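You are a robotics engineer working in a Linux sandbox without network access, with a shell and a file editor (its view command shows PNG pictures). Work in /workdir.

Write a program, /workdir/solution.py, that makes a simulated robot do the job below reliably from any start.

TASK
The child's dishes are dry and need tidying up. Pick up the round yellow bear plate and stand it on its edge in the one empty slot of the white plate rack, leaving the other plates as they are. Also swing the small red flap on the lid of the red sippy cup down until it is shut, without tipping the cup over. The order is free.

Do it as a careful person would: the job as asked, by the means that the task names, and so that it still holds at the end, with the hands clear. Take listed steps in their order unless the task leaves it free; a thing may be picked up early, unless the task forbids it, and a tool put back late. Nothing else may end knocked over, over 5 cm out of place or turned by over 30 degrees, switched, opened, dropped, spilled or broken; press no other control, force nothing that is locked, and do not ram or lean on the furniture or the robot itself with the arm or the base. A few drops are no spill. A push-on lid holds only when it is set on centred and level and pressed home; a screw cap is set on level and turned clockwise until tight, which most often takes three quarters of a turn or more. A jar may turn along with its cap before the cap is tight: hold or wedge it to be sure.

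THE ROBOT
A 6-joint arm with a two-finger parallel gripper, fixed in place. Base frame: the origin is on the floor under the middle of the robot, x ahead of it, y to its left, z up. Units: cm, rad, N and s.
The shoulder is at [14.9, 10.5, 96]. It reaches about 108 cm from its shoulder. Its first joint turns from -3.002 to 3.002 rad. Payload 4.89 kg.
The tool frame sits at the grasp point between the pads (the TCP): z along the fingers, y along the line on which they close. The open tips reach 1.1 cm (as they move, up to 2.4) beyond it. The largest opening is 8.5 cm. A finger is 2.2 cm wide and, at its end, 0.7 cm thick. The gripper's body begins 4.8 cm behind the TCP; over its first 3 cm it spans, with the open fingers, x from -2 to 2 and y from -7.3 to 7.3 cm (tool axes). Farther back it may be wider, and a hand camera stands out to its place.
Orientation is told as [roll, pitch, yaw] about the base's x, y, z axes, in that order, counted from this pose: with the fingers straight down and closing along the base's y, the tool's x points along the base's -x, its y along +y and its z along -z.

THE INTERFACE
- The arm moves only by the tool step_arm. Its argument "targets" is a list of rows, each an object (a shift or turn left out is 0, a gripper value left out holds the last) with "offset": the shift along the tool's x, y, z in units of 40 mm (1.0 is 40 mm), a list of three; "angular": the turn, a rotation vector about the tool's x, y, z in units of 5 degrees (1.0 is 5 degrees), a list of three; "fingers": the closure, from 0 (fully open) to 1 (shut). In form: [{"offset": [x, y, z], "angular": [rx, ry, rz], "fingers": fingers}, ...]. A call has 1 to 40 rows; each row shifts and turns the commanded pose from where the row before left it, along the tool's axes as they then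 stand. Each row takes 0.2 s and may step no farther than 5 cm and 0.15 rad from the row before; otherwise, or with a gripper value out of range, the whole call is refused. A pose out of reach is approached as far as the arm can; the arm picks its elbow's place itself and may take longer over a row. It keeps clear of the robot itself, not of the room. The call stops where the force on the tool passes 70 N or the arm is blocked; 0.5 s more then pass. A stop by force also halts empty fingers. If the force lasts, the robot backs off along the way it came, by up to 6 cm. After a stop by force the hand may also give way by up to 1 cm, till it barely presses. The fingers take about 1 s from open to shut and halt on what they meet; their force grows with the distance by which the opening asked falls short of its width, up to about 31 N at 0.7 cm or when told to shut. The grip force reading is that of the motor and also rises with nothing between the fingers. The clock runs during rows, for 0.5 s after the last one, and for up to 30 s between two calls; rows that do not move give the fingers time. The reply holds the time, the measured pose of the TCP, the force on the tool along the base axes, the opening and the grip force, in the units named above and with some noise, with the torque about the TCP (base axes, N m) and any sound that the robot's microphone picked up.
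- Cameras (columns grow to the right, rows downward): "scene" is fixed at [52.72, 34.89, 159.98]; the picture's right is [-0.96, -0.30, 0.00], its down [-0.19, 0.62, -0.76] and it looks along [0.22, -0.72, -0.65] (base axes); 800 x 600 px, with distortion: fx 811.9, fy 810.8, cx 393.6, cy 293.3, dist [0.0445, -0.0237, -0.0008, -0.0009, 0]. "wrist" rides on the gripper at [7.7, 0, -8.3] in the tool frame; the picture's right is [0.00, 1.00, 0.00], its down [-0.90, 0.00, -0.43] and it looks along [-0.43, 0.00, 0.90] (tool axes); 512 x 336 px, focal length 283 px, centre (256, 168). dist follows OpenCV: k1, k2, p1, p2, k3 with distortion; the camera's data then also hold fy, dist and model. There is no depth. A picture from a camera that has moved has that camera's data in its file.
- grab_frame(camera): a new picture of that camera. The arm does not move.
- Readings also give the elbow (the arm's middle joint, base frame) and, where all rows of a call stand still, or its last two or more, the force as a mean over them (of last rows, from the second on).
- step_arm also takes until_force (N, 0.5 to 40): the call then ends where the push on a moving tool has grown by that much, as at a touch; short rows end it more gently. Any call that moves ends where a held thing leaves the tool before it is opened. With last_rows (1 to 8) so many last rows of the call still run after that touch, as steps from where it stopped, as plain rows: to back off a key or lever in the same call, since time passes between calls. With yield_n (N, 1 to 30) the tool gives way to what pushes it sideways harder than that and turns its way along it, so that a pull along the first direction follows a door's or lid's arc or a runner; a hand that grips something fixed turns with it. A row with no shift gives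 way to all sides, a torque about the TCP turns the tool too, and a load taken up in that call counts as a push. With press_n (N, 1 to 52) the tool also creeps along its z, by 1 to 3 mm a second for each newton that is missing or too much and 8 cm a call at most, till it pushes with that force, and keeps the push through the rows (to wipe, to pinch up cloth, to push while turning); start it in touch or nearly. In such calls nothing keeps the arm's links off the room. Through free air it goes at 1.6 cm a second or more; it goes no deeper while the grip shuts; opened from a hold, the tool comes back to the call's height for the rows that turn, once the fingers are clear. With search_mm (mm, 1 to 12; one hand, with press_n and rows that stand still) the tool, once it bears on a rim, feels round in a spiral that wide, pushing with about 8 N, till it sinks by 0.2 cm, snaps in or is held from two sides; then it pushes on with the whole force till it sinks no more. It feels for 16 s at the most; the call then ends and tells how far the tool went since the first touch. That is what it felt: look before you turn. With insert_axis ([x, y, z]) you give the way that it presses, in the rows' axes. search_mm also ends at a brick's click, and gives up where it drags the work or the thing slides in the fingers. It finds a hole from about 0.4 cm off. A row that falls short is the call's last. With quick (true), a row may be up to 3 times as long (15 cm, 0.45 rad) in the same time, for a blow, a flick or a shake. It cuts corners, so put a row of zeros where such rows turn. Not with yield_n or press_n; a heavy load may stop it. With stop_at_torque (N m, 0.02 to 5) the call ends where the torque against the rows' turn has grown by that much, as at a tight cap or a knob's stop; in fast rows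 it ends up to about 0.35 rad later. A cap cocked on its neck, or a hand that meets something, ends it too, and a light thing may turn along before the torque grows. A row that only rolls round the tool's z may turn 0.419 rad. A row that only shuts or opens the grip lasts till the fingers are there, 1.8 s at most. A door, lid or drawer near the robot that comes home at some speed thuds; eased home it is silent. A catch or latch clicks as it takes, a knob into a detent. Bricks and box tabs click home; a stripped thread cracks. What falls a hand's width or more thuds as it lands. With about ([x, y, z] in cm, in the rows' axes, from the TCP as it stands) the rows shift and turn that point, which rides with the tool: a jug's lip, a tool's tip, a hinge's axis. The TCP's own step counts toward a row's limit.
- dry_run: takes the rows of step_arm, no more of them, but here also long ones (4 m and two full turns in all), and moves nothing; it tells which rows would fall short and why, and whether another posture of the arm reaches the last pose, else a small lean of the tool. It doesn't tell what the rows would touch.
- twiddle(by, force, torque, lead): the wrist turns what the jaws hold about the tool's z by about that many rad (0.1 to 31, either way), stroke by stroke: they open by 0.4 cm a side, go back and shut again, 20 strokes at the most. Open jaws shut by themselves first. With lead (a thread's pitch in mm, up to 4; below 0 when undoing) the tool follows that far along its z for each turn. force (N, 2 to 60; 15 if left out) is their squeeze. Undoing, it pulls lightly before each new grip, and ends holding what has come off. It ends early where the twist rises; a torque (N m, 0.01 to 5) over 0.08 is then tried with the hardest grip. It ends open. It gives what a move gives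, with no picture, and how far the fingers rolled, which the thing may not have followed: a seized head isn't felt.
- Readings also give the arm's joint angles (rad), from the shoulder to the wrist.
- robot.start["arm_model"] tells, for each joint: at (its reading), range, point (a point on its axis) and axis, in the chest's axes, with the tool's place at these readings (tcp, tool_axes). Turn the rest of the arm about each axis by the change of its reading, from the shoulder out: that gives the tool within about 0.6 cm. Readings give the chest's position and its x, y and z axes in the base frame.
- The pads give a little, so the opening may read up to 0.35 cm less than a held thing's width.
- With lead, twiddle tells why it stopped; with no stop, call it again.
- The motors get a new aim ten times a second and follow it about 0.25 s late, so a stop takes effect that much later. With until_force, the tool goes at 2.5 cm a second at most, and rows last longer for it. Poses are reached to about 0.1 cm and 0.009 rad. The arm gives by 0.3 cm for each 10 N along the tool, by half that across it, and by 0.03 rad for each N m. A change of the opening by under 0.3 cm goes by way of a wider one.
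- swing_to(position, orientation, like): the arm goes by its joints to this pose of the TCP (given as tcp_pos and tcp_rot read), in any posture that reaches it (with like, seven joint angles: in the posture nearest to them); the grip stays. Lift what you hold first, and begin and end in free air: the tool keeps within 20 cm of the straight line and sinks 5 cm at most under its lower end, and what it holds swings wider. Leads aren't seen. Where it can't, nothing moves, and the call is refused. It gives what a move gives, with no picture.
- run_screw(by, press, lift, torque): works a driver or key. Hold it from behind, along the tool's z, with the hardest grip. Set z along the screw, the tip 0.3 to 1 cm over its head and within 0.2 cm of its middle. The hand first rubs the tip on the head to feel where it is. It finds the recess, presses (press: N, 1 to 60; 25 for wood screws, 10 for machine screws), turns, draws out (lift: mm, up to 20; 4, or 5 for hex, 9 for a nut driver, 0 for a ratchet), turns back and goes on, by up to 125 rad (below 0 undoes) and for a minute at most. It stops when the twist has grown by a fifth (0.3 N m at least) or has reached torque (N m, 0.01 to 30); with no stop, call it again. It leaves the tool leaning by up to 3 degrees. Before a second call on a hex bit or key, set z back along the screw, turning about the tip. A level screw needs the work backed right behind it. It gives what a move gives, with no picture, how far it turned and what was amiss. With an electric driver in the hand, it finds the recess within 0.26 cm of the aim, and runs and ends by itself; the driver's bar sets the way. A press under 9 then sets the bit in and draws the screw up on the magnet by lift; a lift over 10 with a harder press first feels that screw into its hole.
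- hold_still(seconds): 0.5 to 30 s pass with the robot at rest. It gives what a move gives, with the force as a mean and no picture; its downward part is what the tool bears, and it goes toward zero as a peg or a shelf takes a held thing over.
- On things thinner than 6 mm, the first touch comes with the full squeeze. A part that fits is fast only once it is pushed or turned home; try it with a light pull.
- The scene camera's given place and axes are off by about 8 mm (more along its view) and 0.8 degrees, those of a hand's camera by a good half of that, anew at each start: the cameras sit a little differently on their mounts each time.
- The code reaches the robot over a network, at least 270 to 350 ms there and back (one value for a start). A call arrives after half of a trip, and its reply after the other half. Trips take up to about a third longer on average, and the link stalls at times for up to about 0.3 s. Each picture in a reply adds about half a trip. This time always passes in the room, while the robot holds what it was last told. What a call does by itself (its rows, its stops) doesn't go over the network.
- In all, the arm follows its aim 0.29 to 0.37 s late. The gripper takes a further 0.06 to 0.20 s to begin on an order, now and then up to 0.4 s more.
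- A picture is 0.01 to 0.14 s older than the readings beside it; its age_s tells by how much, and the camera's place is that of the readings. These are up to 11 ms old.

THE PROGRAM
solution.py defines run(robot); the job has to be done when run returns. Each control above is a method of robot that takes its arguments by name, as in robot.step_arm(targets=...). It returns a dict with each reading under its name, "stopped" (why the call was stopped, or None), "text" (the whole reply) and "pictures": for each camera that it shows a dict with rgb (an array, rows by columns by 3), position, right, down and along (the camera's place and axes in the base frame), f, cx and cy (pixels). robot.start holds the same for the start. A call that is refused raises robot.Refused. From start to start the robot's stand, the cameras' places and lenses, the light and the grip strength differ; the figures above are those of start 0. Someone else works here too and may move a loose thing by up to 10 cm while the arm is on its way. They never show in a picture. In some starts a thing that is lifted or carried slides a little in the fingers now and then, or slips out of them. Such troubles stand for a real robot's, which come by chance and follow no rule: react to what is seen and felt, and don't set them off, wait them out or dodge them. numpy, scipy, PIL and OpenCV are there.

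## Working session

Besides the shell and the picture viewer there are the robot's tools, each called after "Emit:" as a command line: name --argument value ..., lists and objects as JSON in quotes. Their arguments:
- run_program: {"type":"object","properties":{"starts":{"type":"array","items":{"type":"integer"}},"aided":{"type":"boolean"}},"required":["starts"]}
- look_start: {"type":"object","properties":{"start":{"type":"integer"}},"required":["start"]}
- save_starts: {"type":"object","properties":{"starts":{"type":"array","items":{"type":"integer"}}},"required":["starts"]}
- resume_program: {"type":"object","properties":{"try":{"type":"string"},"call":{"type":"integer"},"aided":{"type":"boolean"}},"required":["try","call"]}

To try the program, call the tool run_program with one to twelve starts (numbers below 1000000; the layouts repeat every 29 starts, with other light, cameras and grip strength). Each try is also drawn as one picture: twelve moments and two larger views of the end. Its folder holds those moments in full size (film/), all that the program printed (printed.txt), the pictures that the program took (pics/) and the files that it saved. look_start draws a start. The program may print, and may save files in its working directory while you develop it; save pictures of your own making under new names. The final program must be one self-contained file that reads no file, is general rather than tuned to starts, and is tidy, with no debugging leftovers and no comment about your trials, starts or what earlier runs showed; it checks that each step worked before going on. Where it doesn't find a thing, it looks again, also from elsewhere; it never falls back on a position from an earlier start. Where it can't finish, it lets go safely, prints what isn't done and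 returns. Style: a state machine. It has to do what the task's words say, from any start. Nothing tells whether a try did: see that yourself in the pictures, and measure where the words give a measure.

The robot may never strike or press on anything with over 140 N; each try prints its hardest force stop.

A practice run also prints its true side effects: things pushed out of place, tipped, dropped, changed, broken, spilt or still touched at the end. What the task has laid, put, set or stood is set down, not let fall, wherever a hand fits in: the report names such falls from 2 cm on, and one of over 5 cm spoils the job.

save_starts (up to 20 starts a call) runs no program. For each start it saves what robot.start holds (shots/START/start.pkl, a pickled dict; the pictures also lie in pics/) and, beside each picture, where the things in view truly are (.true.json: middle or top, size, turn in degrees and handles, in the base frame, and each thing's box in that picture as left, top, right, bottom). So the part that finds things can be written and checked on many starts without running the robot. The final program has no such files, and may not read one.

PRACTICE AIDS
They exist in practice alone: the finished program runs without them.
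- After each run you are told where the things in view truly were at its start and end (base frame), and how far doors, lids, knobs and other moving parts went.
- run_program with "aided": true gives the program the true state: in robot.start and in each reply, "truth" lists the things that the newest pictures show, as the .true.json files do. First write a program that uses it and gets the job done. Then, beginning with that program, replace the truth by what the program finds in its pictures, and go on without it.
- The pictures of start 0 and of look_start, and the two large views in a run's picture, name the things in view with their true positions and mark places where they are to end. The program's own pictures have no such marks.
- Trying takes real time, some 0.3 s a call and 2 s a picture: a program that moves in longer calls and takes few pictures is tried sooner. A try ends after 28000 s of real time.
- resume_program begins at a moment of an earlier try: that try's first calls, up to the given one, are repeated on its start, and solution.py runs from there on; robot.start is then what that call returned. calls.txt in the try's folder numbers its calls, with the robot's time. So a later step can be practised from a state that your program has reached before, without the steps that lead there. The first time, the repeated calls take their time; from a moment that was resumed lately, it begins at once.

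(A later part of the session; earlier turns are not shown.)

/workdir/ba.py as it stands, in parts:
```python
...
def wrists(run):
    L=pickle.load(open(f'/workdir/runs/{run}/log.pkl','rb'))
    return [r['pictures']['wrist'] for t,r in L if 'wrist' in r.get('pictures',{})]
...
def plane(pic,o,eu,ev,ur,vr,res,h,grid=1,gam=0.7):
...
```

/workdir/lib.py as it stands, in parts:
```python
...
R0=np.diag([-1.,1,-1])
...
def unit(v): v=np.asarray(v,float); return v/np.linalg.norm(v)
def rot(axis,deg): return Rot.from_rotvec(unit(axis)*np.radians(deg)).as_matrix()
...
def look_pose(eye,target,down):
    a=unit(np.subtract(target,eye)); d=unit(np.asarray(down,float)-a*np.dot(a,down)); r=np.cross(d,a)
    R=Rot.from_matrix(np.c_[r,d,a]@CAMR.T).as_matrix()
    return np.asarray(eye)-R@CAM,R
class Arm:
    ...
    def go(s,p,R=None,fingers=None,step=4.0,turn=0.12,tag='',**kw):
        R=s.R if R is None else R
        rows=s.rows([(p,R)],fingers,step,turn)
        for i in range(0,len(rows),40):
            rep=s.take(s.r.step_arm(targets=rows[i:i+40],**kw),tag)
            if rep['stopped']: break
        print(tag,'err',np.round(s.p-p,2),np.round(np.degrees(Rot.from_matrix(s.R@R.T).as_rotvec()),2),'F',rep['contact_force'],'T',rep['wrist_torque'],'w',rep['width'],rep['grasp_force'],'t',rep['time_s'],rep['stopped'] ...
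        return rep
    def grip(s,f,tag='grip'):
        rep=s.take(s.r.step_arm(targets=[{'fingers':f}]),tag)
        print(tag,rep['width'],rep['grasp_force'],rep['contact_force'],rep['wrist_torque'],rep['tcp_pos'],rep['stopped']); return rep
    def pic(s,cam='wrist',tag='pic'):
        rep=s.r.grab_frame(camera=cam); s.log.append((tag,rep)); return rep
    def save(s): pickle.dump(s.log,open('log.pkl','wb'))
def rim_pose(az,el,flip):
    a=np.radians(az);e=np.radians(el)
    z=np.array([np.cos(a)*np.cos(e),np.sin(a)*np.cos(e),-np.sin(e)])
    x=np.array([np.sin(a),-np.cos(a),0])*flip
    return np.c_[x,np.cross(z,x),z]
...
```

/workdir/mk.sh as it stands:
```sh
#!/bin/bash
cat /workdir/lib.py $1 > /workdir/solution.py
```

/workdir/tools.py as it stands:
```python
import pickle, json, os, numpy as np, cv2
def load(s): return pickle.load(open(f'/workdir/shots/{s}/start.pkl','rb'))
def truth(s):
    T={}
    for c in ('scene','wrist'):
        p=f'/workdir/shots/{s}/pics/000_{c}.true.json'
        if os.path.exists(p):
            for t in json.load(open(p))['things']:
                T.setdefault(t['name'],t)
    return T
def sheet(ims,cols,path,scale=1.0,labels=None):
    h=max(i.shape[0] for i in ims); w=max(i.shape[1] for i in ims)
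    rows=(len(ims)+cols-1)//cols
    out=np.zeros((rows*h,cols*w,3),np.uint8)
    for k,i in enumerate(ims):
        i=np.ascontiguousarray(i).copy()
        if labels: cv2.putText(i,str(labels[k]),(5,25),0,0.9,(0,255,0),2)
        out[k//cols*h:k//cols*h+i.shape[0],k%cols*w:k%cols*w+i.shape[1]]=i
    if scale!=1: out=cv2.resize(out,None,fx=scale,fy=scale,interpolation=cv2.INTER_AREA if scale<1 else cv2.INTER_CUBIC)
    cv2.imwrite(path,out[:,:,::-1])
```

Emit:
resume_program --try "006_start0" --call 42 --aided true

```text
start 0: the program ran to its end; ended at 149 s after 69 calls; force stops 0; side effects: none; picture: runs/007_start0/film.png
truly, at the start (base frame, cm): yellow bear plate middle [89.0, -16.0, 89.9], turned -90.0 degrees; front plate rack slot top [74.7, -35.9, 89.7], turned -90.0 degrees; sippy cup flap middle [76.6, -2.6, 100.1], turned to 110.0 degrees (shut 0.0, open 120.0); brown eared plate middle [79.3, -36.1, 99.0], turned -90.0 degrees; sippy cup lid middle [76.8, -2.6, 95.1], turned -86.0 degrees; blue rimmed plate middle [83.5, -35.9, 98.2], turned -90.0 degrees; red sippy cup middle [76.8, -2.6, 93.2], turned -86.0 degrees; drying rack rod middle [82.3, -20.9, 88.4], turned to -0.0 degrees (shut -60.0, open 75.0); drying rack rod middle [82.3, -22.7, 88.4], turned to 0.0 degrees (shut -60.0, open 75.0); drying rack rod middle [82.3, -19.0, 88.4], turned to 0.0 degrees (shut -60.0, open 75.0); drying rack rod middle [82.3, -24.6, 88.4], turned to 0.0 degrees (shut -60.0, open 75.0); drying rack rod middle [82.3, -17.1, 88.4], turned to -0.0 degrees (shut -60.0, open 75.0)
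truly, at the end (base frame, cm): yellow bear plate middle [75.2, -36.0, 98.7], turned 90.0 degrees; sippy cup flap middle [75.2, -2.7, 99.3], turned to -0.0 degrees (shut 0.0, open 120.0); sippy cup lid middle [76.8, -2.6, 95.1], turned -86.0 degrees; red sippy cup middle [76.8, -2.6, 93.2], turned -86.0 degrees; drying rack rod middle [82.3, -2.3, 88.4], turned to 0.0 degrees (shut -60.0, open 75.0); drying rack rod middle [82.3, -4.1, 88.4], turned to 0.0 degrees (shut -60.0, open 75.0); drying rack rod middle [82.3, -0.4, 88.4], turned to 0.0 degrees (shut -60.0, open 75.0); drying rack rod middle [82.3, -6.0, 88.4], turned to -0.0 degrees (shut -60.0, open 75.0); drying rack rod middle [82.3, 1.4, 88.4], turned to -0.0 degrees (shut -60.0, open 75.0); drying rack rod middle [82.3, -7.9, 88.4], turned to 0.0 degrees (shut -60.0, open 75.0); drying rack rod middle [82.3, 3.3, 88.4], turned to -0.0 degrees (shut -60.0, open 75.0); drying rack rod middle [82.3, -9.7, 88.4], turned to -0.0 degrees (shut -60.0, open 75.0); drying rack rod middle [82.3, 5.1, 88.4], turned to -0.0 degrees (shut -60.0, open 75.0); roll-up drying rack middle [82.3, -11.6, 88.4], turned -90.0 degrees; drying rack rod middle [82.3, -13.4, 88.4], turned to 0.0 degrees (shut -60.0, open 75.0); tap lever middle [94.3, 7.9, 97.3], turned to 0.0 degrees (shut 0.0, open 28.0)
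truly, parts that move: sippy cup flap turns from 0 (shut) to 120 (open) degrees: 110 at the start, -0 to 110 on the way, -0 at the end; drying rack rod turns from -60 (shut) to 75 (open) degrees: -0 at the start, -0 to -0 on the way, -0 at the end; drying rack rod turns from -60 (shut) to 75 (open) degrees: 0 at the start, 0 to 0 on the way, 0 at the end; drying rack rod turns from -60 (shut) to 75 (open) degrees: 0 at the start, 0 to 0 on the way, -0 at the end; drying rack rod turns from -60 (shut) to 75 (open) degrees: 0 at the start, 0 to 0 on the way, -0 at the end; drying rack rod turns from -60 (shut) to 75 (open) degrees: -0 at the start, -0 to -0 on the way, 0 at the end; drying rack rod turns from -60 (shut) to 75 (open) degrees: 0 at the start, 0 to 0 on the way, 0 at the end; drying rack rod turns from -60 (shut) to 75 (open) degrees: -0 at the start, -0 to -0 on the way, 0 at the end
8, 97.6]}
press err [-0.05 -0.01 -0.01] [0. 0. 0.] F [0.3, 0.1, -0.3] T [-0.01, -0.02, 0.0] w 0.01 24.9 t 137.5 None []
[-0.15, -0.02, 0.08] [-0.01, -0.02, 0.0]
width: 0.01
grasp_force: 24.9
joint angles: [-0.236, 0.456, 0.0, 1.316, 1.768, 1.571, -0.239]
elbow: [24.32, -3.76, 134.22]
joints allow a turn about the tool's z of: [3.142, -2.793]
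chest position: [0.0, 0.0, 95.99]
chest axes: [[1.0, 0.0, 0.0], [0.0, 1.0, 0.0], [0.0, 0.0, 1.0]]
    press sippy cup flap {'centre': [75.2, -2.7, 99.4], 'axis': [-0.07, 1.0, 0.0], 'pivot': [76.2, -2.7, 99.2], 'now': 6.7}
    press red sippy cup {'centre': [76.8, -2.6, 93.2], 'yaw': -86.0, 'tilt': 0, 'foot_top_z': [88.8, 97.6]}
press err [-0.04 -0.07  0.04] [0. 0. 0.] F [-0.7, -0.5, 1.3] T [0.02, -0.02, 0.01] w 0.01 21.3 t 141.0 None []
[-0.15, -0.01, 1.54] 2, 0.01]
width: 0.01
grasp_force: 21.3
joint angles: [-0.236, 0.457, 0.0, 1.319, 1.775, 1.571, -0.241]
elbow: [24.36, -3.7, 134.21]
joints allow a turn about the tool's z of: [3.142, -2.793]
chest position: [0.0, 0.0, 95.99]
chest axes: [[1.0, 0.0, 0.0], [0.0, 1.0, 0.0], [0.0, 0.0, 1.0]]
heard: thud
    press sippy cup flap {'centre': [75.2, -2.7, 99.3], 'axis': [-0.07, 1.0, 0.0], 'pivot': [76.2, -2.7, 99.2], 'now': -0.0}
    press red sippy cup {'centre': [76.8, -2.6, 93.2], 'yaw': -86.0, 'tilt': 0, 'foot_top_z': [88.8, 97.6]}
press err [ 0.   -0.06  0.35] [-0.    0.11 -0.  ] F [-0.8, -0.5, 1.6] T [-0.01, 0.02, 0.01] w 0.01 21.1 t 144.7 stopped in row 4: the force on the tool changed by as much as was asked; the commanded pose now lies on the row's line, as far along as the tool got []
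[-0.02, -0.07, 0.09] s allow a turn about the tool's z of: [3.142, -2.793]
chest position: [0.0, 0.0, 95.99]
chest axes: [[1.0, 0.0, 0.0], [0.0, 1.0, 0.0], [0.0, 0.0, 1.0]]
stopped in row 4: the force on the tool changed by as much as was asked; the commanded pose now lies on the row's line, as far along as the tool got
    press sippy cup flap {'centre': [75.2, -2.7, 99.3], 'axis': [-0.07, 1.0, 0.0], 'pivot': [76.2, -2.7, 99.2], 'now': -0.0}
    press red sippy cup {'centre': [76.8, -2.6, 93.2], 'yaw': -86.0, 'tilt': 0, 'foot_top_z': [88.8, 97.6]}
up err [ 0.22  0.06 -0.13] [ 0.   -0.11  0.  ] F [0.4, -0.6, 0.5] T [0.03, 0.0, 0.01] w 0.01 24.6 t 148.0 None []
    up sippy cup flap {'centre': [75.2, -2.7, 99.3], 'axis': [-0.07, 1.0, 0.0], 'pivot': [76.2, -2.7, 99.2], 'now': -0.0}
    up red sippy cup {'centre': [76.8, -2.6, 93.2], 'yaw': -86.0, 'tilt': 0, 'foot_top_z': [88.8, 97.6]}
```

```bash
cd /workdir; grep -v -E "^(joint|chest|elbow|width|grasp|time_s|tcp_|contact|wrist_t)|red sippy" runs/007_start0/printed.txt | sed -e "s/'axis.*'now'/now/" -e 's/ the force on the tool changed.*//' | cut -c1-170 | head -66; python3 - <<'E'
from ba import *
L=pickle.load(open('/workdir/runs/007_start0/log.pkl','rb'))
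tags=['z122','z116','seat','back','cup','above','up']
P=[(t,r['pictures']['wrist']) for t,r in L if t in tags and 'wrist' in r['pictures']]
P+=[(t,r['pictures']['scene']['rgb'][100:436,100:612]) for t,r in L if t in ('seat','back') and 'scene' in r['pictures']]
sheet([p['rgb'] if isinstance(p,dict) else p for t,p in P],3,'tmp/b.png',1.0,[t for t,p in P])
E
```

```text
over err [-0.08  0.01  0.01] [ 0.11  0.   -0.13] F [-0.6, 0.1, -3.5] T [0.01, 0.09, 0.04] w 0.4 28.0 t 59.2 None []
down122 err [0.08 0.02 0.  ] [0.11 0.12 0.22] F [-0.4, 0.2, -3.9] T [0.01, 0.07, -0.02] w 0.4 27.8 t 62.0 None []
    z122 yellow bear plate None
down119 err [0.03 0.   0.05] [0.11 0.12 0.22] F [-0.1, -0.1, -3.8] T [-0.02, 0.03, 0.0] w 0.4 27.7 t 64.9 None []
down116 err [0.01 0.01 0.03] [-0.23 -0.28 -0.18] F [-0.3, 0.2, -3.8] T [0.0, 0.06, 0.0] w 0.4 27.7 t 67.3 None []
    z116 yellow bear plate None
down113 err [ 0.04  0.04 -0.03] [-0.    0.29  0.1 ] F [0.8, -0.4, -3.7] T [-0.03, 0.06, -0.05] w 0.4 28.3 t 70.3 None []
down110 err [-0.1  -0.07  0.04] [0.06 0.   0.1 ] F [-0.5, 0.3, -3.8] T [-0.01, 0.08, 0.01] w 0.4 28.0 t 72.5 None []
    z110 yellow bear plate None
seat err [-0.03 -0.08  1.65] [0.17 0.   0.1 ] F [0.4, 0.3, -2.1] T [0.0, 0.03, 0.02] w 0.4 28.2 t 75.8 stopped in row 10:
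    seat yellow bear plate None
mean force: [-0.14, -0.03, -3.45]
lean2 err [0.06 0.01 0.03] [-0.23 -0.34 -0.18] F [0.4, 0.1, -3.4] T [0.03, 0.07, 0.0] w 0.4 27.6 t 80.6 None []
[-0.35, -0.16, -3.44]
    lean yellow bear plate None
lean4 err [-0.1   0.04  0.03] [-0.11  0.3  -0.07] F [-0.3, -0.1, -3.4] T [-0.01, 0.09, 0.0] w 0.4 28.1 t 84.2 None []
[-0.34, 0.12, -3.42]
    lean yellow bear plate None
lean6 err [-0.23 -0.1   0.14] [ 0.11  0.3  -0.01] F [-7.6, 0.5, 0.1] T [-0.02, 0.37, 0.05] w 0.4 27.3 t 87.9 None []
[-6.75, -0.56, -0.5]
    lean yellow bear plate None
grip 1.67 0.0 [0.1, -1.3, -0.3] [-0.01, 0.03, 0.0] [75.03, -36.23, 108.73] None
    open yellow bear plate None
back err [ 0.31  0.07 -0.31] [-0.   -0.57 -0.  ] F [-1.1, -0.4, 0.1] T [0.0, 0.02, 0.03] w 1.67 0.0 t 95.5 None []
    back yellow bear plate None
    back brown eared plate None
away err [-0.11 -0.12 -0.03] [-0.   -0.11 -0.11] F [-0.1, 0.5, -0.6] T [0.01, -0.01, -0.02] w 1.67 0.0 t 98.5 None []
cup err [-0.22  0.08  0.1 ] [-0.11  0.11  0.34] F [1.2, 0.3, 0.5] T [0.01, 0.03, 0.0] w 0.01 25.2 t 102.3 None []
    cup sippy cup flap {'centre': [76.6, -2.6, 100.1], now: 110.0}
above err [ 0.24 -0.07  0.04] [ 0.11  0.17 -0.06] F [0.1, -0.3, -0.1] T [0.0, 0.02, 0.01] w 0.01 25.1 t 105.4 None []
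    above sippy cup flap {'centre': [76.6, -2.6, 100.1], now: 110.0}
behind err [0.02 0.09 0.01] [ 0.   -0.23 -0.11] F [-0.5, -1.3, 0.7] T [0.02, 0.0, 0.0] w 0.01 24.8 t 109.6 None []
push err [-0.09  0.03  0.08] [0. 0. 0.] F [0.7, 0.3, -0.8] T [0.0, -0.02, -0.02] w 0.01 24.8 t 111.8 None []
[0.15, 0.0, 0.01]
    push sippy cup flap {'centre': [76.5, -2.6, 100.1], now: 100.6}
push err [-0.03  0.03 -0.05] [0.   0.   0.11] F [0.8, -0.1, 0.6] T [0.02, -0.04, 0.03] w 0.01 24.9 t 115.5 None []
[-0.05, 0.33, -0.07]
    push sippy cup flap {'centre': [76.1, -2.7, 100.2], now: 79.1}
push err [ 0.03 -0.03 -0.11] [-0.   -0.   -0.11] F [1.0, 0.5, -0.5] T [0.03, 0.01, 0.0] w 0.01 24.9 t 119.2 None []
[-0.01, -0.02, -0.05]
    push sippy cup flap {'centre': [75.7, -2.7, 100.0], now: 52.8}
push err [ 0.03 -0.04  0.12] [0. 0. 0.] F [0.0, -0.4, 0.7] T [0.0, -0.02, 0.03] w 0.01 25.2 t 122.9 None []
[0.29, -0.07, -0.09]
    push sippy cup flap {'centre': [75.5, -2.7, 99.9], now: 41.2}
push err [ 0.06 -0.01  0.01] [0. 0. 0.] F [0.0, 0.2, -0.3] T [-0.01, 0.02, 0.01] w 0.01 25.0 t 126.6 None []
[0.18, 0.05, 0.12]
    push sippy cup flap {'centre': [75.4, -2.7, 99.7], now: 28.7}
push err [-0.08  0.07  0.01] [0. 0. 0.] F [0.9, -0.5, -0.5] T [0.0, 0.0, 0.01] w 0.01 24.9 t 130.3 None []
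[0.15, -0.06, -0.32]
    push sippy cup flap {'centre': [75.3, -2.7, 99.7], now: 23.9}
press err [ 0.09  0.04 -0.04] [0. 0. 0.] F [0.5, 0.1, -0.5] T [0.02, 0.0, 0.0] w 0.01 21.5 t 134.0 None []
[0.05, -0.07, 0.17] ue: [0.02, 0.0, 0.0]
    press sippy cup flap {'centre': [75.3, -2.7, 99.5], now: 15.1}
press err [-0.05 -0.01 -0.01] [0. 0. 0.] F [0.3, 0.1, -0.3] T [-0.01, -0.02, 0.0] w 0.01 24.9 t 137.5 None []
[-0.15, -0.02, 0.08] [-0.01, -0.02, 0.0]
    press sippy cup flap {'centre': [75.2, -2.7, 99.4], now: 6.7}
press err [-0.04 -0.07  0.04] [0. 0. 0.] F [-0.7, -0.5, 1.3] T [0.02, -0.02, 0.01] w 0.01 21.3 t 141.0 None []
[-0.15, -0.01, 1.54] 2, 0.01]
heard: thud
    press sippy cup flap {'centre': [75.2, -2.7, 99.3], now: -0.0}
press err [ 0.   -0.06  0.35] [-0.    0.11 -0.  ] F [-0.8, -0.5, 1.6] T [-0.01, 0.02, 0.01] w 0.01 21.1 t 144.7 stopped in row 4:
[-0.02, -0.07, 0.09] s allow a turn about the tool's z of: [3.142, -2.793]
stopped in row 4:
    press sippy cup flap {'centre': [75.2, -2.7, 99.3], now: -0.0}
up err [ 0.22  0.06 -0.13] [ 0.   -0.11  0.  ] F [0.4, -0.6, 0.5] T [0.03, 0.0, 0.01] w 0.01 24.6 t 148.0 None []
    up sippy cup flap {'centre': [75.2, -2.7, 99.3], now: -0.0}
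```

View /workdir/tmp/b.png

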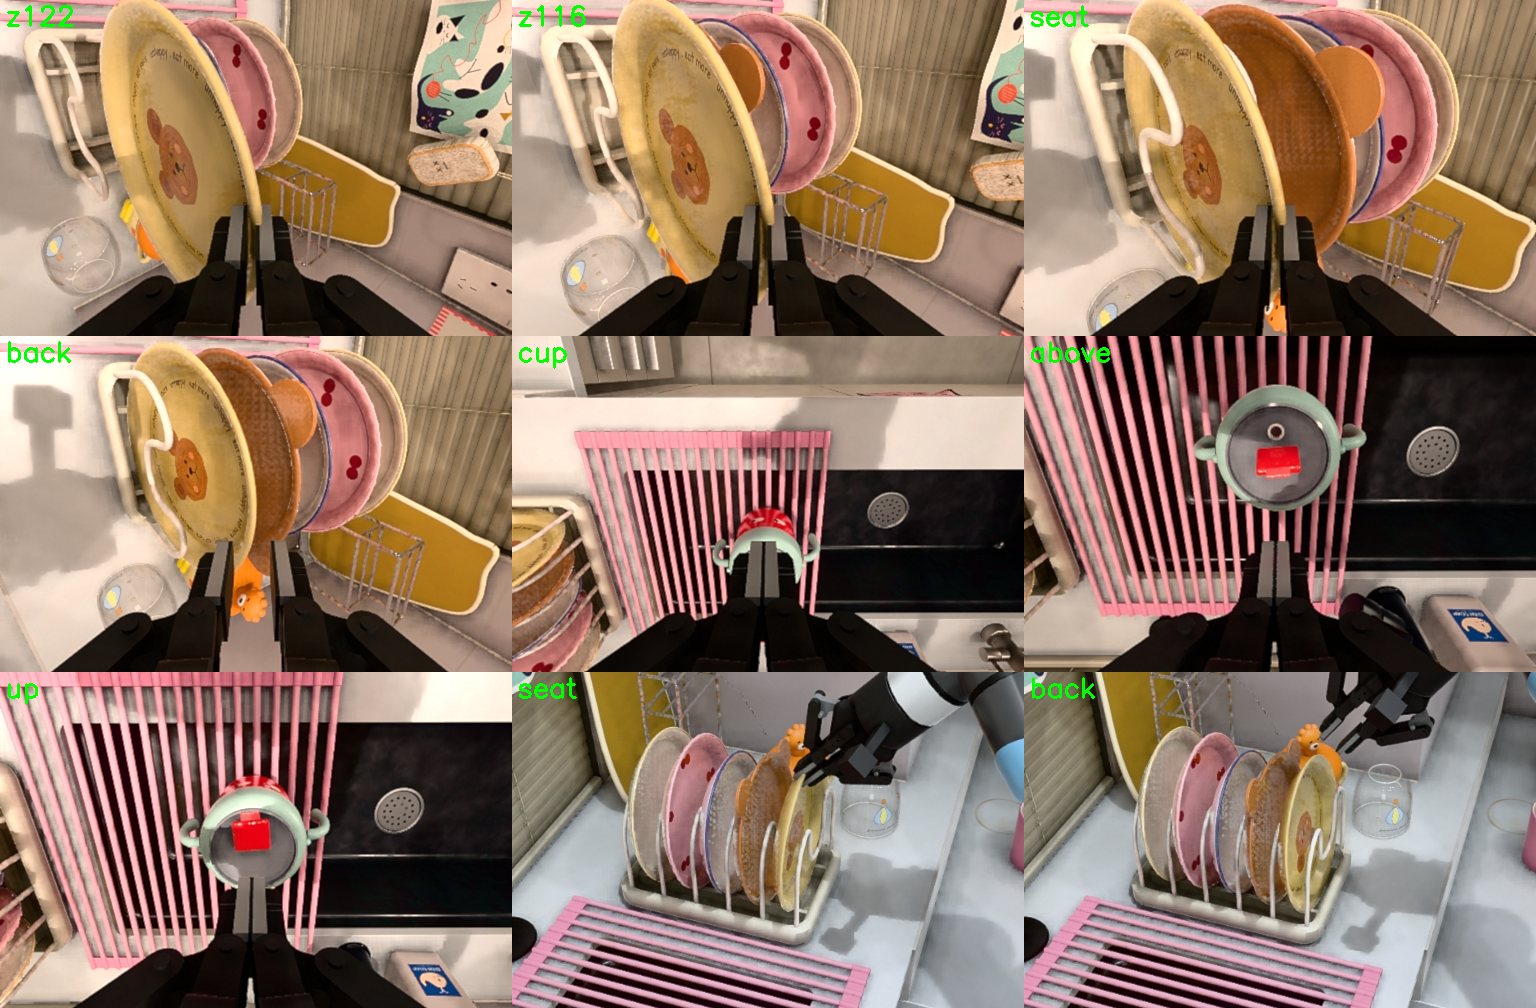

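```bash
cd /workdir; python3 - <<'E'
from ba import *
L=pickle.load(open('/workdir/runs/007_start0/log.pkl','rb'))
for t,r in L:
    if t in ('z122','back') and 'truth' in r: print(t,list(r['pictures']),[x['name'] for x in r['truth']])
h=np.load('tmp/h0.npy')
Q=wrists('004_start0');P=wrists('005_start0')
ey=np.array([0,1,0]);ez=np.array([0,0,1]);ex=np.array([1,0,0])
ims=[plane(p,(x,-35.9,88),ey,-ez,(-9,9),(-17,0),0.035,h,gam=1.3) for p,x in ((P[7],72.55),(P[9],72.55),(P[8],72.55),(P[7],76.85),(P[9],76.85),(P[8],76.85))]
sheet(ims,3,'tmp/a.png')
E
```

```text
z122 ['wrist'] []
back [] []
back ['wrist'] []
back ['scene'] []
```

View /workdir/tmp/a.png

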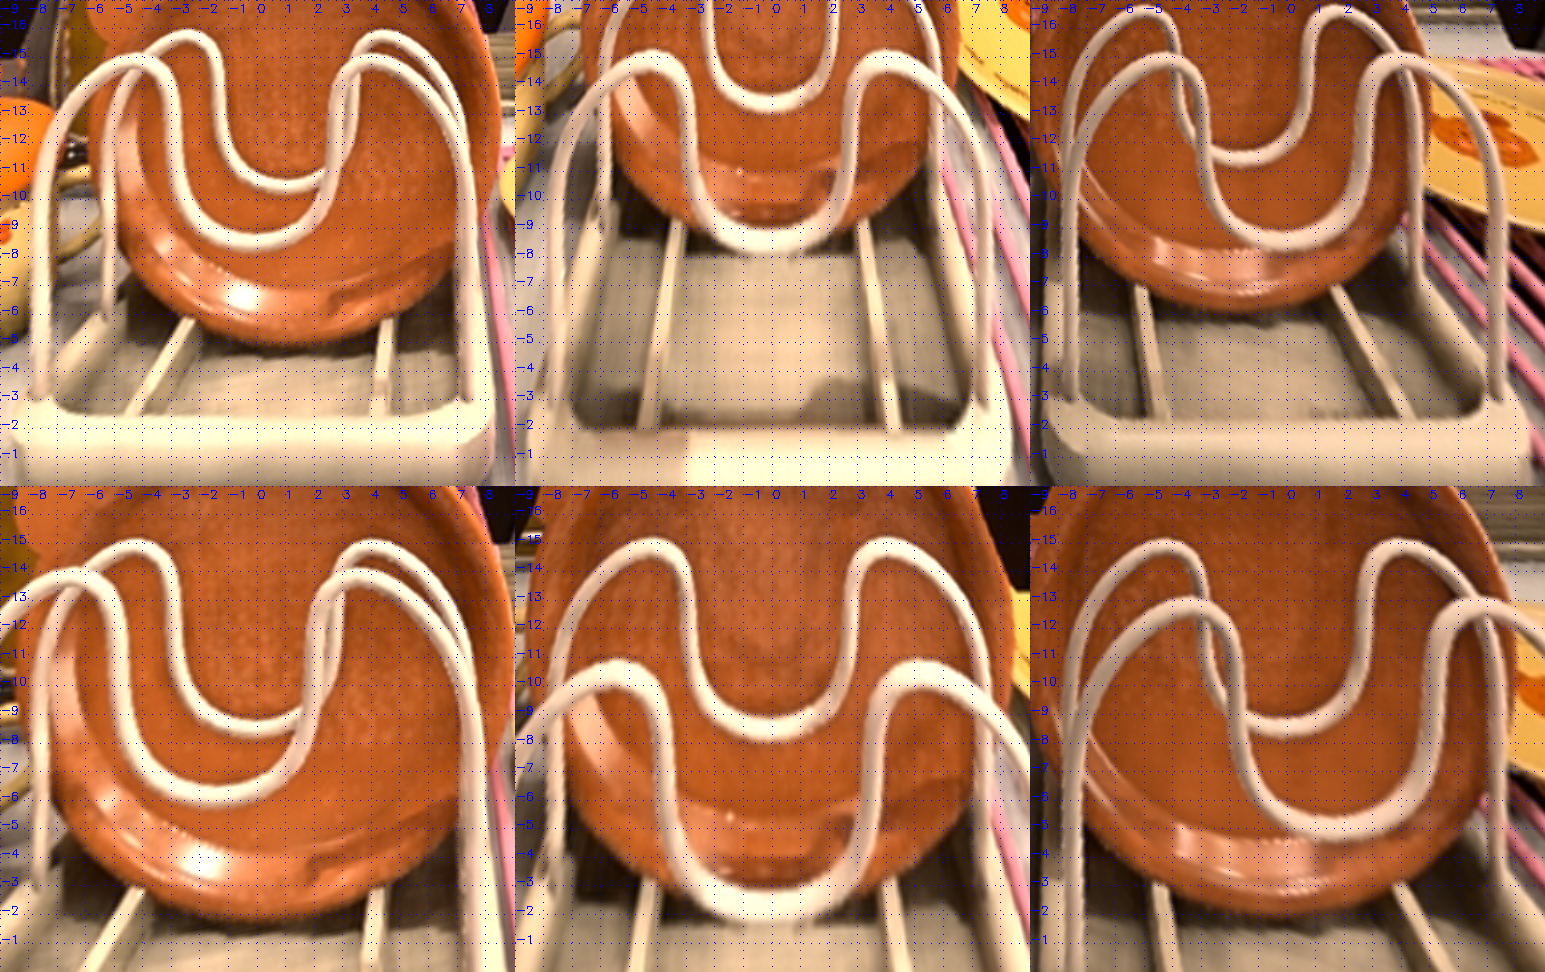

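```bash
cd /workdir; cat > e5.py <<'E'
def run(robot):
    a=Arm(robot); T={}
    def see(tag,cams=('wrist',)):
        for c in cams:
            rep=a.pic(c,tag)
            for t in rep.get('truth',[]):
                n=t['name']
                if n in('yellow bear plate','sippy cup flap','front plate rack slot','sippy cup lid'):
                    pos=np.array(t.get('centre',t.get('top')))
                    if n not in T or np.abs(pos-T[n][0]).max()>0.15:
                        print('   TRUTH',tag,n,pos,t.get('yaw'),t.get('tilt'),t.get('now'),'rel',np.round(a.R.T@(pos-a.p),2) if n[0]=='y' else '')
                    T[n]=(pos,t)
    def view(tag,e,t,d,**kw):
        a.go(*look_pose(e,t,d),tag=tag,**kw); see(tag)
    try:
        a.go([a.p[0],a.p[1],max(a.p[2],122)])
        view('ov',(52,-14,134),(84,-17,90),(1,0,0)); see('ov',('scene',))
        if 'front plate rack slot' not in T: print('NO TRUTH'); return
        o=T['front plate rack slot'][0]-[0,0,1.7]
        view('r2',o+(-21,12,28),o+(1,0,10),(0,-1,0))
        view('r1',o+(-22,0,30),o+(1,0,10),(1,0,0))
        view('r3',o+(-21,-9,30),o+(1,0,10),(0,1,0))
        c=T['yellow bear plate'][0]
        view('p1',c+(-20,-4,32),c+(-4,4,0),(0,1,0))
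        el=42; R=rim_pose(0,el,1); w=3.2
        def tcp(tip,w): return np.array(tip)-R[:,2]*2.35-R[:,1]*w/2
        c=T['yellow bear plate'][0]
        tip=np.array([c[0]-11.5,c[1],90.5])
        a.go(tcp(tip,w)+[-5,0,14],R,fingers=0.63,tag='pre'); see('p2')
        if np.abs(T['yellow bear plate'][0]-c).max()>0.5: print('MOVED'); see('moved',('scene',))
        c=T['yellow bear plate'][0]; tip=np.array([c[0]-11.5,c[1],90.5])
        a.go(tcp(tip,w)+[0,0,1],R,tag='pre3',until_force=6); see('p3')
        if np.abs(T['yellow bear plate'][0]-c).max()>0.5: print('MOVED LATE'); see('moved',('scene',)); return
        tip[2]=89.55
        a.go(tcp(tip,w),R,step=0.5,until_force=4,tag='low')
        tip[0]=c[0]-7.6
        a.go(tcp(tip,w),R,step=0.5,until_force=8,tag='slide')
        a.go(tcp(tip,1.8),R,fingers=1-1.8/8.5,tag='close'); a.go(tcp(tip,0.6),R,fingers=1-.8/8.5,tag='close'); a.grip(1)
        a.go(a.p+[0,0,5],R,step=1,tag='lift'); see('lifted')
        a.go([a.p[0]-4,a.p[1],122],R,step=2,tag='high'); see('high')
        a.go(a.p,R@rot([0,0,1],90),tag='roll')
        R3=rim_pose(0,48,-1)
        a.go(a.p,R3,tag='roll'); see('rolled')
        p=o+[-1.3,-0.15,37]
        a.go(p,R3,step=2,tag='over'); see('over',('wrist','scene'))
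        if a.rep['width']<0.15: print('LOST'); return
        p[2]=116; a.go(p,R3,step=0.5,until_force=4,tag='down'); see('half')
        p[2]=107; a.go(p,R3,step=0.4,until_force=4,tag='seat'); see('seat')
        foot=a.p+[0.3,0,-19]; Q=rot([0,1,0],4)
        a.go(foot+Q@(a.p-foot),Q@R3,step=0.3,until_force=3,tag='lean')
        a.grip(0.8); a.go(a.p-a.R[:,2]*7,step=1,tag='back'); a.grip(0)
        view('c2',o+(-21,12,28),o+(1,0,10),(0,-1,0))
        view('c1',o+(-22,0,30),o+(1,0,10),(1,0,0)); see('c1',('scene',))
        f=np.array(T['sippy cup flap'][1]['pivot'])
        view('k1',f+(-12,-7,22),f,(1,0,0),fingers=1)
        f=np.array(T['sippy cup flap'][1]['pivot'])
        view('k2',f+(-13,5,17),f,(1,0,0))
        f=np.array(T['sippy cup flap'][1]['pivot']); ax=unit(T['sippy cup flap'][1]['axis']); d=np.cross(ax,[0,0,1])
        R=R0
        a.go(f+d*3.2+[0,0,9],R,tag='above'); see('k3')
        if np.abs(np.array(T['sippy cup flap'][1]['pivot'])-f).max()>0.3: print('CUP MOVED LATE'); see('moved',('scene',)); return
        a.go(f+d*3.2+[0,0,3.8],R,step=0.5,until_force=3,tag='behind')
        a.go(f-d*1.3+[0,0,3.7],R,step=0.5,until_force=3,tag='push')
        a.go(f-d*1.6+[0,0,2.0],R,step=0.2,until_force=4,tag='press')
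        a.go(f+d*2.0+[0,0,9],R,tag='above'); see('f3')
        view('f2',f+(-13,5,17),f,(1,0,0)); see('end',('scene',))
    finally: a.save()
E
./mk.sh e5.py; sed -i "s/print(tag,'err',np.round(s.p-p,2),np.round(np.degrees(Rot.from_matrix(s.R@R.T).as_rotvec()),2),'F',rep\['contact_force'\],'T',rep\['wrist_torque'\],'w',rep\['width'\],rep\['grasp_force'\],'t',rep\['time_s'\],rep\['stopped'\],list(rep\['pictures'\]))/print(tag,np.round(s.p,2),'F',rep['contact_force'],'T',rep['wrist_torque'],'w',rep['width'],rep['grasp_force'],'t',rep['time_s'],(rep['stopped'] or '')[:70],rep.get('heard',''),file=LOG)/" lib.py; sed -i "s/print(tag,rep\['width'\],rep\['grasp_force'\],rep\['contact_force'\],rep\['wrist_torque'\],rep\['tcp_pos'\],rep\['stopped'\])/print(tag,rep['width'],rep['grasp_force'],rep['contact_force'],rep['wrist_torque'],rep['tcp_pos'],rep['stopped'],file=LOG)/" lib.py; sed -i "s/^R0=/LOG=open('moves.txt','w',buffering=1)\nR0=/" lib.py; sed -i "s/else '')$/else '',file=LOG)/" e5.py; ./mk.sh e5.py; grep -n LOG solution.py | cut -c1-80
```

```text
3:LOG=open('moves.txt','w',buffering=1)
42:        print(tag,np.round(s.p,2),'F',rep['contact_force'],'T',rep['wrist_tor
46:        print(tag,rep['width'],rep['grasp_force'],rep['contact_force'],rep['w
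74:                        print('   TRUTH',tag,n,pos,t.get('yaw'),t.get('tilt')
```

Emit:
run_program --starts '[1,2,3,4,5,6]' --aided true

```text
start 1: the program ran to its end; ended at 106 s after 58 calls; force stops 0; side effects: none; picture: runs/008_start1/film.png
truly, at the start (base frame, cm): yellow bear plate middle [94.0, -11.0, 89.9], turned -90.0 degrees; front plate rack slot top [79.7, -30.9, 89.7], turned -90.0 degrees; sippy cup flap middle [81.6, 2.4, 100.1], turned to 110.0 degrees (shut 0.0, open 120.0)
truly, at the end (base frame, cm): yellow bear plate middle [79.8, -30.9, 98.7], turned 90.0 degrees; front plate rack slot top [79.8, -30.9, 89.7], turned -90.0 degrees; sippy cup flap middle [80.2, 2.2, 99.3], turned to -0.0 degrees (shut 0.0, open 120.0); sippy cup lid middle [81.8, 2.4, 95.1], turned -86.0 degrees; red sippy cup middle [81.8, 2.4, 93.2], turned -86.0 degrees; drying rack rod middle [87.3, 4.6, 88.4], turned to 0.0 degrees (shut -60.0, open 75.0); drying rack rod middle [87.3, 6.4, 88.4], turned to -0.0 degrees (shut -60.0, open 75.0); drying rack rod middle [87.3, 2.7, 88.4], turned to -0.0 degrees (shut -60.0, open 75.0); drying rack rod middle [87.3, 8.3, 88.4], turned to -0.0 degrees (shut -60.0, open 75.0); drying rack rod middle [87.3, 0.8, 88.4], turned to 0.0 degrees (shut -60.0, open 75.0); drying rack rod middle [87.3, 10.1, 88.4], turned to 0.0 degrees (shut -60.0, open 75.0); drying rack rod middle [87.3, -1.0, 88.4], turned to -0.0 degrees (shut -60.0, open 75.0); drying rack rod middle [87.3, -2.9, 88.4], turned to 0.0 degrees (shut -60.0, open 75.0); drying rack rod middle [87.3, -4.7, 88.4], turned to -0.0 degrees (shut -60.0, open 75.0); tap spout middle [98.5, 19.1, 116.5], turned to 0.0 degrees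 (shut -35.0, open 75.0); tap lever middle [99.3, 12.9, 97.3], turned to 0.0 degrees (shut 0.0, open 28.0)
truly, parts that move: sippy cup flap turns from 0 (shut) to 120 (open) degrees: 110 at the start, -0 to 110 on the way, -0 at the end; drying rack rod turns from -60 (shut) to 75 (open) degrees: -0 at the start, -0 to -0 on the way, 0 at the end; drying rack rod turns from -60 (shut) to 75 (open) degrees: 0 at the start, 0 to 0 on the way, 0 at the end; drying rack rod turns from -60 (shut) to 75 (open) degrees: -0 at the start, -0 to -0 on the way, 0 at the end; drying rack rod turns from -60 (shut) to 75 (open) degrees: 0 at the start, 0 to 0 on the way, -0 at the end; drying rack rod turns from -60 (shut) to 75 (open) degrees: 0 at the start, 0 to 0 on the way, -0 at the end; drying rack rod turns from -60 (shut) to 75 (open) degrees: 0 at the start, 0 to 0 on the way, 0 at the end; drying rack rod turns from -60 (shut) to 75 (open) degrees: -0 at the start, -0 to -0 on the way, 0 at the end

start 2: the program ran to its end; ended at 110 s after 58 calls; force stops 0; side effects: none; picture: runs/008_start2/film.png
truly, at the start (base frame, cm): 
truly, at the end (base frame, cm): yellow bear plate middle [70.3, -30.9, 98.8], turned 90.0 degrees; sippy cup flap middle [70.2, 2.3, 99.3], turned to -0.0 degrees (shut 0.0, open 120.0); sippy cup lid middle [71.8, 2.4, 95.1], turned -86.0 degrees; red sippy cup middle [71.8, 2.4, 93.2], turned -86.0 degrees; drying rack rod middle [77.3, 6.4, 88.4], turned to -0.0 degrees (shut -60.0, open 75.0); drying rack rod middle [77.3, 4.6, 88.4], turned to 0.0 degrees (shut -60.0, open 75.0); drying rack rod middle [77.3, 8.3, 88.4], turned to -0.0 degrees (shut -60.0, open 75.0); drying rack rod middle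 [77.3, 2.7, 88.4], turned to -0.0 degrees (shut -60.0, open 75.0); drying rack rod middle [77.3, 10.1, 88.4], turned to 0.0 degrees (shut -60.0, open 75.0); drying rack rod middle [77.3, 0.9, 88.4], turned to 0.0 degrees (shut -60.0, open 75.0); drying rack rod middle [77.3, -1.0, 88.4], turned to -0.0 degrees (shut -60.0, open 75.0); drying rack rod middle [77.3, -2.9, 88.4], turned to 0.0 degrees (shut -60.0, open 75.0); drying rack rod middle [77.3, -4.7, 88.4], turned to -0.0 degrees (shut -60.0, open 75.0); tap lever middle [89.3, 12.9, 97.3], turned to 0.0 degrees (shut 0.0, open 28.0); roll-up drying rack middle [77.3, -6.6, 88.4], turned -90.0 degrees; drying rack rod middle [77.3, -8.4, 88.4], turned to 0.0 degrees (shut -60.0, open 75.0)
truly, parts that move: sippy cup flap turns from 0 (shut) to 120 (open) degrees: 110 at the start, -0 to 110 on the way, -0 at the end; right clip jaw turns from 0 (shut) to 28 (open) degrees: -0 at the start, -0 to -0 on the way, -0 at the end; drying rack rod turns from -60 (shut) to 75 (open) degrees: 0 at the start, 0 to 0 on the way, 0 at the end; drying rack rod turns from -60 (shut) to 75 (open) degrees: -0 at the start, -0 to -0 on the way, -0 at the end; drying rack rod turns from -60 (shut) to 75 (open) degrees: -0 at the start, -0 to -0 on the way, 0 at the end; drying rack rod turns from -60 (shut) to 75 (open) degrees: 0 at the start, 0 to 0 on the way, 0 at the end; drying rack rod turns from -60 (shut) to 75 (open) degrees: 0 at the start, 0 to 0 on the way, 0 at the end; drying rack rod turns from -60 (shut) to 75 (open) degrees: -0 at the start, -0 to -0 on the way, 0 at the end

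start 3: the program ran to its end; ended at 58 s after 31 calls; force stops 0; side effects: sippy cup was pushed out of place; yellow plate was dropped, not set down; picture: runs/008_start3/film.png
truly, at the start (base frame, cm): yellow bear plate middle [89.0, -16.0, 89.9], turned -90.0 degrees; front plate rack slot top [74.7, -35.9, 89.7], turned -90.0 degrees; sippy cup flap middle [76.6, -2.6, 100.1], turned to 110.0 degrees (shut 0.0, open 120.0); brown eared plate middle [79.3, -36.1, 99.0], turned -90.0 degrees
truly, at the end (base frame, cm): yellow bear plate middle [72.1, -13.3, 89.9], turned -124.0 degrees; front plate rack slot top [74.7, -35.9, 89.7], turned -90.0 degrees; sippy cup flap middle [78.2, 0.8, 100.1], turned to 110.0 degrees (shut 0.0, open 120.0); brown eared plate middle [79.3, -36.1, 99.0], turned -90.0 degrees; blue rimmed plate middle [83.5, -35.9, 98.2], turned -90.0 degrees; pink scalloped plate middle [87.9, -35.9, 99.0], turned -91.0 degrees; lion straw topper middle [80.5, -52.9, 100.4], turned -123.0 degrees; cream plate middle [92.2, -35.9, 98.9], turned -90.0 degrees; right clip jaw middle [105.3, -32.1, 131.2], turned to -0.0 degrees (shut 0.0, open 28.0); teal cat dishcloth middle [106.5, -32.1, 122.7], its own corners [[107.0, -24.4, 114.4], [108.1, -40.0, 114.9], [107.6, -39.8, 130.8], [107.4, -23.9, 130.4]], 7% lying open; sponge string middle [106.0, -42.1, 129.3], turned -73.0 degrees; toast shaped sponge middle [106.0, -42.2, 120.7]; straw cup lid middle [80.5, -52.9, 94.7], turned -123.0 degrees; white hook clip middle [106.0, -32.1, 133.5], turned -90.0 degrees; white s hook middle [106.0, -42.2, 135.5], turned -97.0 degrees; oval tulip sponge middle [105.9, -21.8, 121.4]
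truly, parts that move: sippy cup flap turns from 0 (shut) to 120 (open) degrees: 110 at the start, 110 to 110 on the way, 110 at the end; middle clip jaw turns from 0 (shut) to 28 (open) degrees: -0 at the start, -0 to -0 on the way, -0 at the end; drying rack rod turns from -60 (shut) to 75 (open) degrees: -0 at the start, -0 to -0 on the way, -0 at the end; drying rack rod turns from -60 (shut) to 75 (open) degrees: 0 at the start, 0 to 0 on the way, -0 at the end; drying rack rod turns from -60 (shut) to 75 (open) degrees: -0 at the start, -0 to -0 on the way, 0 at the end; tap spout turns from -35 (shut) to 75 (open) degrees: 0 at the start, 0 to 0 on the way, 0 at the end; drying rack rod turns from -60 (shut) to 75 (open) degrees: 0 at the start, 0 to 0 on the way, -0 at the end; drying rack rod turns from -60 (shut) to 75 (open) degrees: 0 at the start, 0 to 0 on the way, -0 at the end
LOST

start 4: the program ran to its end; ended at 105 s after 58 calls; force stops 0; side effects: none; picture: runs/008_start4/film.png
truly, at the start (base frame, cm): yellow bear plate middle [94.0, -11.0, 89.9], turned -90.0 degrees; front plate rack slot top [79.7, -30.9, 89.7], turned -90.0 degrees; sippy cup flap middle [81.6, 2.4, 100.1], turned to 110.0 degrees (shut 0.0, open 120.0)
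truly, at the end (base frame, cm): yellow bear plate middle [80.3, -30.9, 98.9], turned 90.0 degrees; sippy cup flap middle [80.2, 2.3, 99.3], turned to -0.0 degrees (shut 0.0, open 120.0); sippy cup lid middle [81.8, 2.4, 95.1], turned -86.0 degrees; red sippy cup middle [81.8, 2.4, 93.2], turned -86.0 degrees; drying rack rod middle [87.3, 6.4, 88.4], turned to 0.0 degrees (shut -60.0, open 75.0); drying rack rod middle [87.3, 4.6, 88.4], turned to -0.0 degrees (shut -60.0, open 75.0); drying rack rod middle [87.3, 8.3, 88.4], turned to -0.0 degrees (shut -60.0, open 75.0); drying rack rod middle [87.3, 2.7, 88.4], turned to 0.0 degrees (shut -60.0, open 75.0); drying rack rod middle [87.3, 10.1, 88.4], turned to -0.0 degrees (shut -60.0, open 75.0); drying rack rod middle [87.3, 0.9, 88.4], turned to -0.0 degrees (shut -60.0, open 75.0); drying rack rod middle [87.3, -1.0, 88.4], turned to -0.0 degrees (shut -60.0, open 75.0); drying rack rod middle [87.3, -2.9, 88.4], turned to 0.0 degrees (shut -60.0, open 75.0); drying rack rod middle [87.3, -4.7, 88.4], turned to -0.0 degrees (shut -60.0, open 75.0); tap spout middle [98.5, 19.2, 116.5], turned to 0.0 degrees (shut -35.0, open 75.0); roll-up drying rack middle [87.3, -6.6, 88.4], turned -90.0 degrees; drying rack rod middle [87.3, -8.4, 88.4], turned to 0.0 degrees (shut -60.0, open 75.0)
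truly, parts that move: sippy cup flap turns from 0 (shut) to 120 (open) degrees: 110 at the start, -0 to 110 on the way, -0 at the end; drying rack rod turns from -60 (shut) to 75 (open) degrees: -0 at the start, -0 to -0 on the way, 0 at the end; drying rack rod turns from -60 (shut) to 75 (open) degrees: 0 at the start, 0 to 0 on the way, 0 at the end; drying rack rod turns from -60 (shut) to 75 (open) degrees: -0 at the start, -0 to -0 on the way, -0 at the end; drying rack rod turns from -60 (shut) to 75 (open) degrees: 0 at the start, 0 to 0 on the way, -0 at the end; drying rack rod turns from -60 (shut) to 75 (open) degrees: 0 at the start, 0 to 0 on the way, 0 at the end; drying rack rod turns from -60 (shut) to 75 (open) degrees: 0 at the start, 0 to 0 on the way, 0 at the end; drying rack rod turns from -60 (shut) to 75 (open) degrees: -0 at the start, -0 to -0 on the way, 0 at the end

start 5: the program ran to its end; ended at 100 s after 58 calls; force stops 0; side effects: none; picture: runs/008_start5/film.png
truly, at the start (base frame, cm): yellow bear plate middle [84.0, -11.0, 89.9], turned -90.0 degrees; front plate rack slot top [69.7, -30.9, 89.7], turned -90.0 degrees; sippy cup flap middle [71.6, 2.4, 100.1], turned to 110.0 degrees (shut 0.0, open 120.0); brown eared plate middle [74.3, -31.1, 99.0], turned -90.0 degrees; sippy cup lid middle [71.8, 2.4, 95.1], turned -86.0 degrees; blue rimmed plate middle [78.5, -30.9, 98.2], turned -90.0 degrees; red sippy cup middle [71.8, 2.4, 93.2], turned -86.0 degrees; pink scalloped plate middle [82.9, -30.9, 99.0], turned -91.0 degrees; drying rack rod middle [77.3, -15.9, 88.4], turned to -0.0 degrees (shut -60.0, open 75.0); drying rack rod middle [77.3, -17.7, 88.4], turned to 0.0 degrees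 (shut -60.0, open 75.0); drying rack rod middle [77.3, -14.0, 88.4], turned to 0.0 degrees (shut -60.0, open 75.0); drying rack rod middle [77.3, -19.6, 88.4], turned to 0.0 degrees (shut -60.0, open 75.0); drying rack rod middle [77.3, -12.2, 88.4], turned to -0.0 degrees (shut -60.0, open 75.0); drying rack rod middle [77.3, -21.4, 88.4], turned to -0.0 degrees (shut -60.0, open 75.0); drying rack rod middle [77.3, -10.3, 88.4], turned to 0.0 degrees (shut -60.0, open 75.0); drying rack rod middle [77.3, -8.4, 88.4], turned to -0.0 degrees (shut -60.0, open 75.0)
truly, at the end (base frame, cm): yellow bear plate middle [70.3, -30.9, 98.9], turned 90.0 degrees; sippy cup flap middle [70.2, 2.2, 99.3], turned to -0.0 degrees (shut 0.0, open 120.0); sippy cup lid middle [71.8, 2.4, 95.1], turned -86.0 degrees; red sippy cup middle [71.8, 2.4, 93.2], turned -86.0 degrees; drying rack rod middle [77.3, 4.6, 88.4], turned to -0.0 degrees (shut -60.0, open 75.0); drying rack rod middle [77.3, 6.4, 88.4], turned to 0.0 degrees (shut -60.0, open 75.0); drying rack rod middle [77.3, 2.7, 88.4], turned to 0.0 degrees (shut -60.0, open 75.0); drying rack rod middle [77.3, 8.3, 88.4], turned to -0.0 degrees (shut -60.0, open 75.0); drying rack rod middle [77.3, 0.8, 88.4], turned to 0.0 degrees (shut -60.0, open 75.0); drying rack rod middle [77.3, 10.1, 88.4], turned to 0.0 degrees (shut -60.0, open 75.0); drying rack rod middle [77.3, -1.0, 88.4], turned to -0.0 degrees (shut -60.0, open 75.0); drying rack rod middle [77.3, -2.9, 88.4], turned to 0.0 degrees (shut -60.0, open 75.0); drying rack rod middle [77.3, -4.7, 88.4], turned to -0.0 degrees (shut -60.0, open 75.0); tap spout middle [88.5, 19.1, 116.5], turned to 0.0 degrees (shut -35.0, open 75.0); roll-up drying rack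 middle [77.3, -6.6, 88.4], turned -90.0 degrees; tap lever middle [89.3, 12.9, 97.3], turned to 0.0 degrees (shut 0.0, open 28.0)
truly, parts that move: sippy cup flap turns from 0 (shut) to 120 (open) degrees: 110 at the start, -0 to 110 on the way, -0 at the end; drying rack rod turns from -60 (shut) to 75 (open) degrees: -0 at the start, -0 to -0 on the way, -0 at the end; drying rack rod turns from -60 (shut) to 75 (open) degrees: 0 at the start, 0 to 0 on the way, -0 at the end; drying rack rod turns from -60 (shut) to 75 (open) degrees: 0 at the start, 0 to 0 on the way, 0 at the end; drying rack rod turns from -60 (shut) to 75 (open) degrees: 0 at the start, 0 to 0 on the way, 0 at the end; drying rack rod turns from -60 (shut) to 75 (open) degrees: -0 at the start, -0 to -0 on the way, -0 at the end; drying rack rod turns from -60 (shut) to 75 (open) degrees: -0 at the start, -0 to -0 on the way, -0 at the end; drying rack rod turns from -60 (shut) to 75 (open) degrees: 0 at the start, 0 to 0 on the way, 0 at the end

start 6: the program ran to its end; ended at 102 s after 58 calls; force stops 0; side effects: none; picture: runs/008_start6/film.png
truly, at the start (base frame, cm): yellow bear plate middle [89.0, -16.0, 89.9], turned -90.0 degrees; front plate rack slot top [74.7, -35.9, 89.7], turned -90.0 degrees; sippy cup flap middle [76.6, -2.6, 100.1], turned to 110.0 degrees (shut 0.0, open 120.0); sippy cup lid middle [76.8, -2.6, 95.1], turned -86.0 degrees; red sippy cup middle [76.8, -2.6, 93.2], turned -86.0 degrees
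truly, at the end (base frame, cm): yellow bear plate middle [75.3, -35.9, 98.9], turned 90.0 degrees; sippy cup flap middle [75.2, -2.8, 99.3], turned to -0.0 degrees (shut 0.0, open 120.0); sippy cup lid middle [76.8, -2.6, 95.1], turned -86.0 degrees; red sippy cup middle [76.8, -2.6, 93.2], turned -86.0 degrees; drying rack rod middle [82.3, -0.4, 88.4], turned to 0.0 degrees (shut -60.0, open 75.0); drying rack rod middle [82.3, 1.4, 88.4], turned to 0.0 degrees (shut -60.0, open 75.0); drying rack rod middle [82.3, -2.3, 88.4], turned to 0.0 degrees (shut -60.0, open 75.0); drying rack rod middle [82.3, 3.3, 88.4], turned to -0.0 degrees (shut -60.0, open 75.0); drying rack rod middle [82.3, -4.2, 88.4], turned to 0.0 degrees (shut -60.0, open 75.0); drying rack rod middle [82.3, 5.1, 88.4], turned to 0.0 degrees (shut -60.0, open 75.0); drying rack rod middle [82.3, -6.0, 88.4], turned to -0.0 degrees (shut -60.0, open 75.0); drying rack rod middle [82.3, -7.9, 88.4], turned to 0.0 degrees (shut -60.0, open 75.0); drying rack rod middle [82.3, -9.7, 88.4], turned to -0.0 degrees (shut -60.0, open 75.0); tap spout middle [93.5, 14.1, 116.5], turned to 0.0 degrees (shut -35.0, open 75.0); roll-up drying rack middle [82.3, -11.6, 88.4], turned -90.0 degrees; drying rack rod middle [82.3, -13.4, 88.4], turned to 0.0 degrees (shut -60.0, open 75.0)
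truly, parts that move: sippy cup flap turns from 0 (shut) to 120 (open) degrees: 110 at the start, -0 to 110 on the way, -0 at the end; drying rack rod turns from -60 (shut) to 75 (open) degrees: 0 at the start, 0 to 0 on the way, 0 at the end; drying rack rod turns from -60 (shut) to 75 (open) degrees: -0 at the start, -0 to -0 on the way, 0 at the end; drying rack rod turns from -60 (shut) to 75 (open) degrees: -0 at the start, -0 to -0 on the way, 0 at the end; tap spout turns from -35 (shut) to 75 (open) degrees: 0 at the start, 0 to 0 on the way, 0 at the end; drying rack rod turns from -60 (shut) to 75 (open) degrees: 0 at the start, 0 to 0 on the way, -0 at the end; drying rack rod turns from -60 (shut) to 75 (open) degrees: 0 at the start, 0 to 0 on the way, -0 at the end; drying rack rod turns from -60 (shut) to 75 (open) degrees: -0 at the start, -0 to -0 on the way, 0 at the end
```

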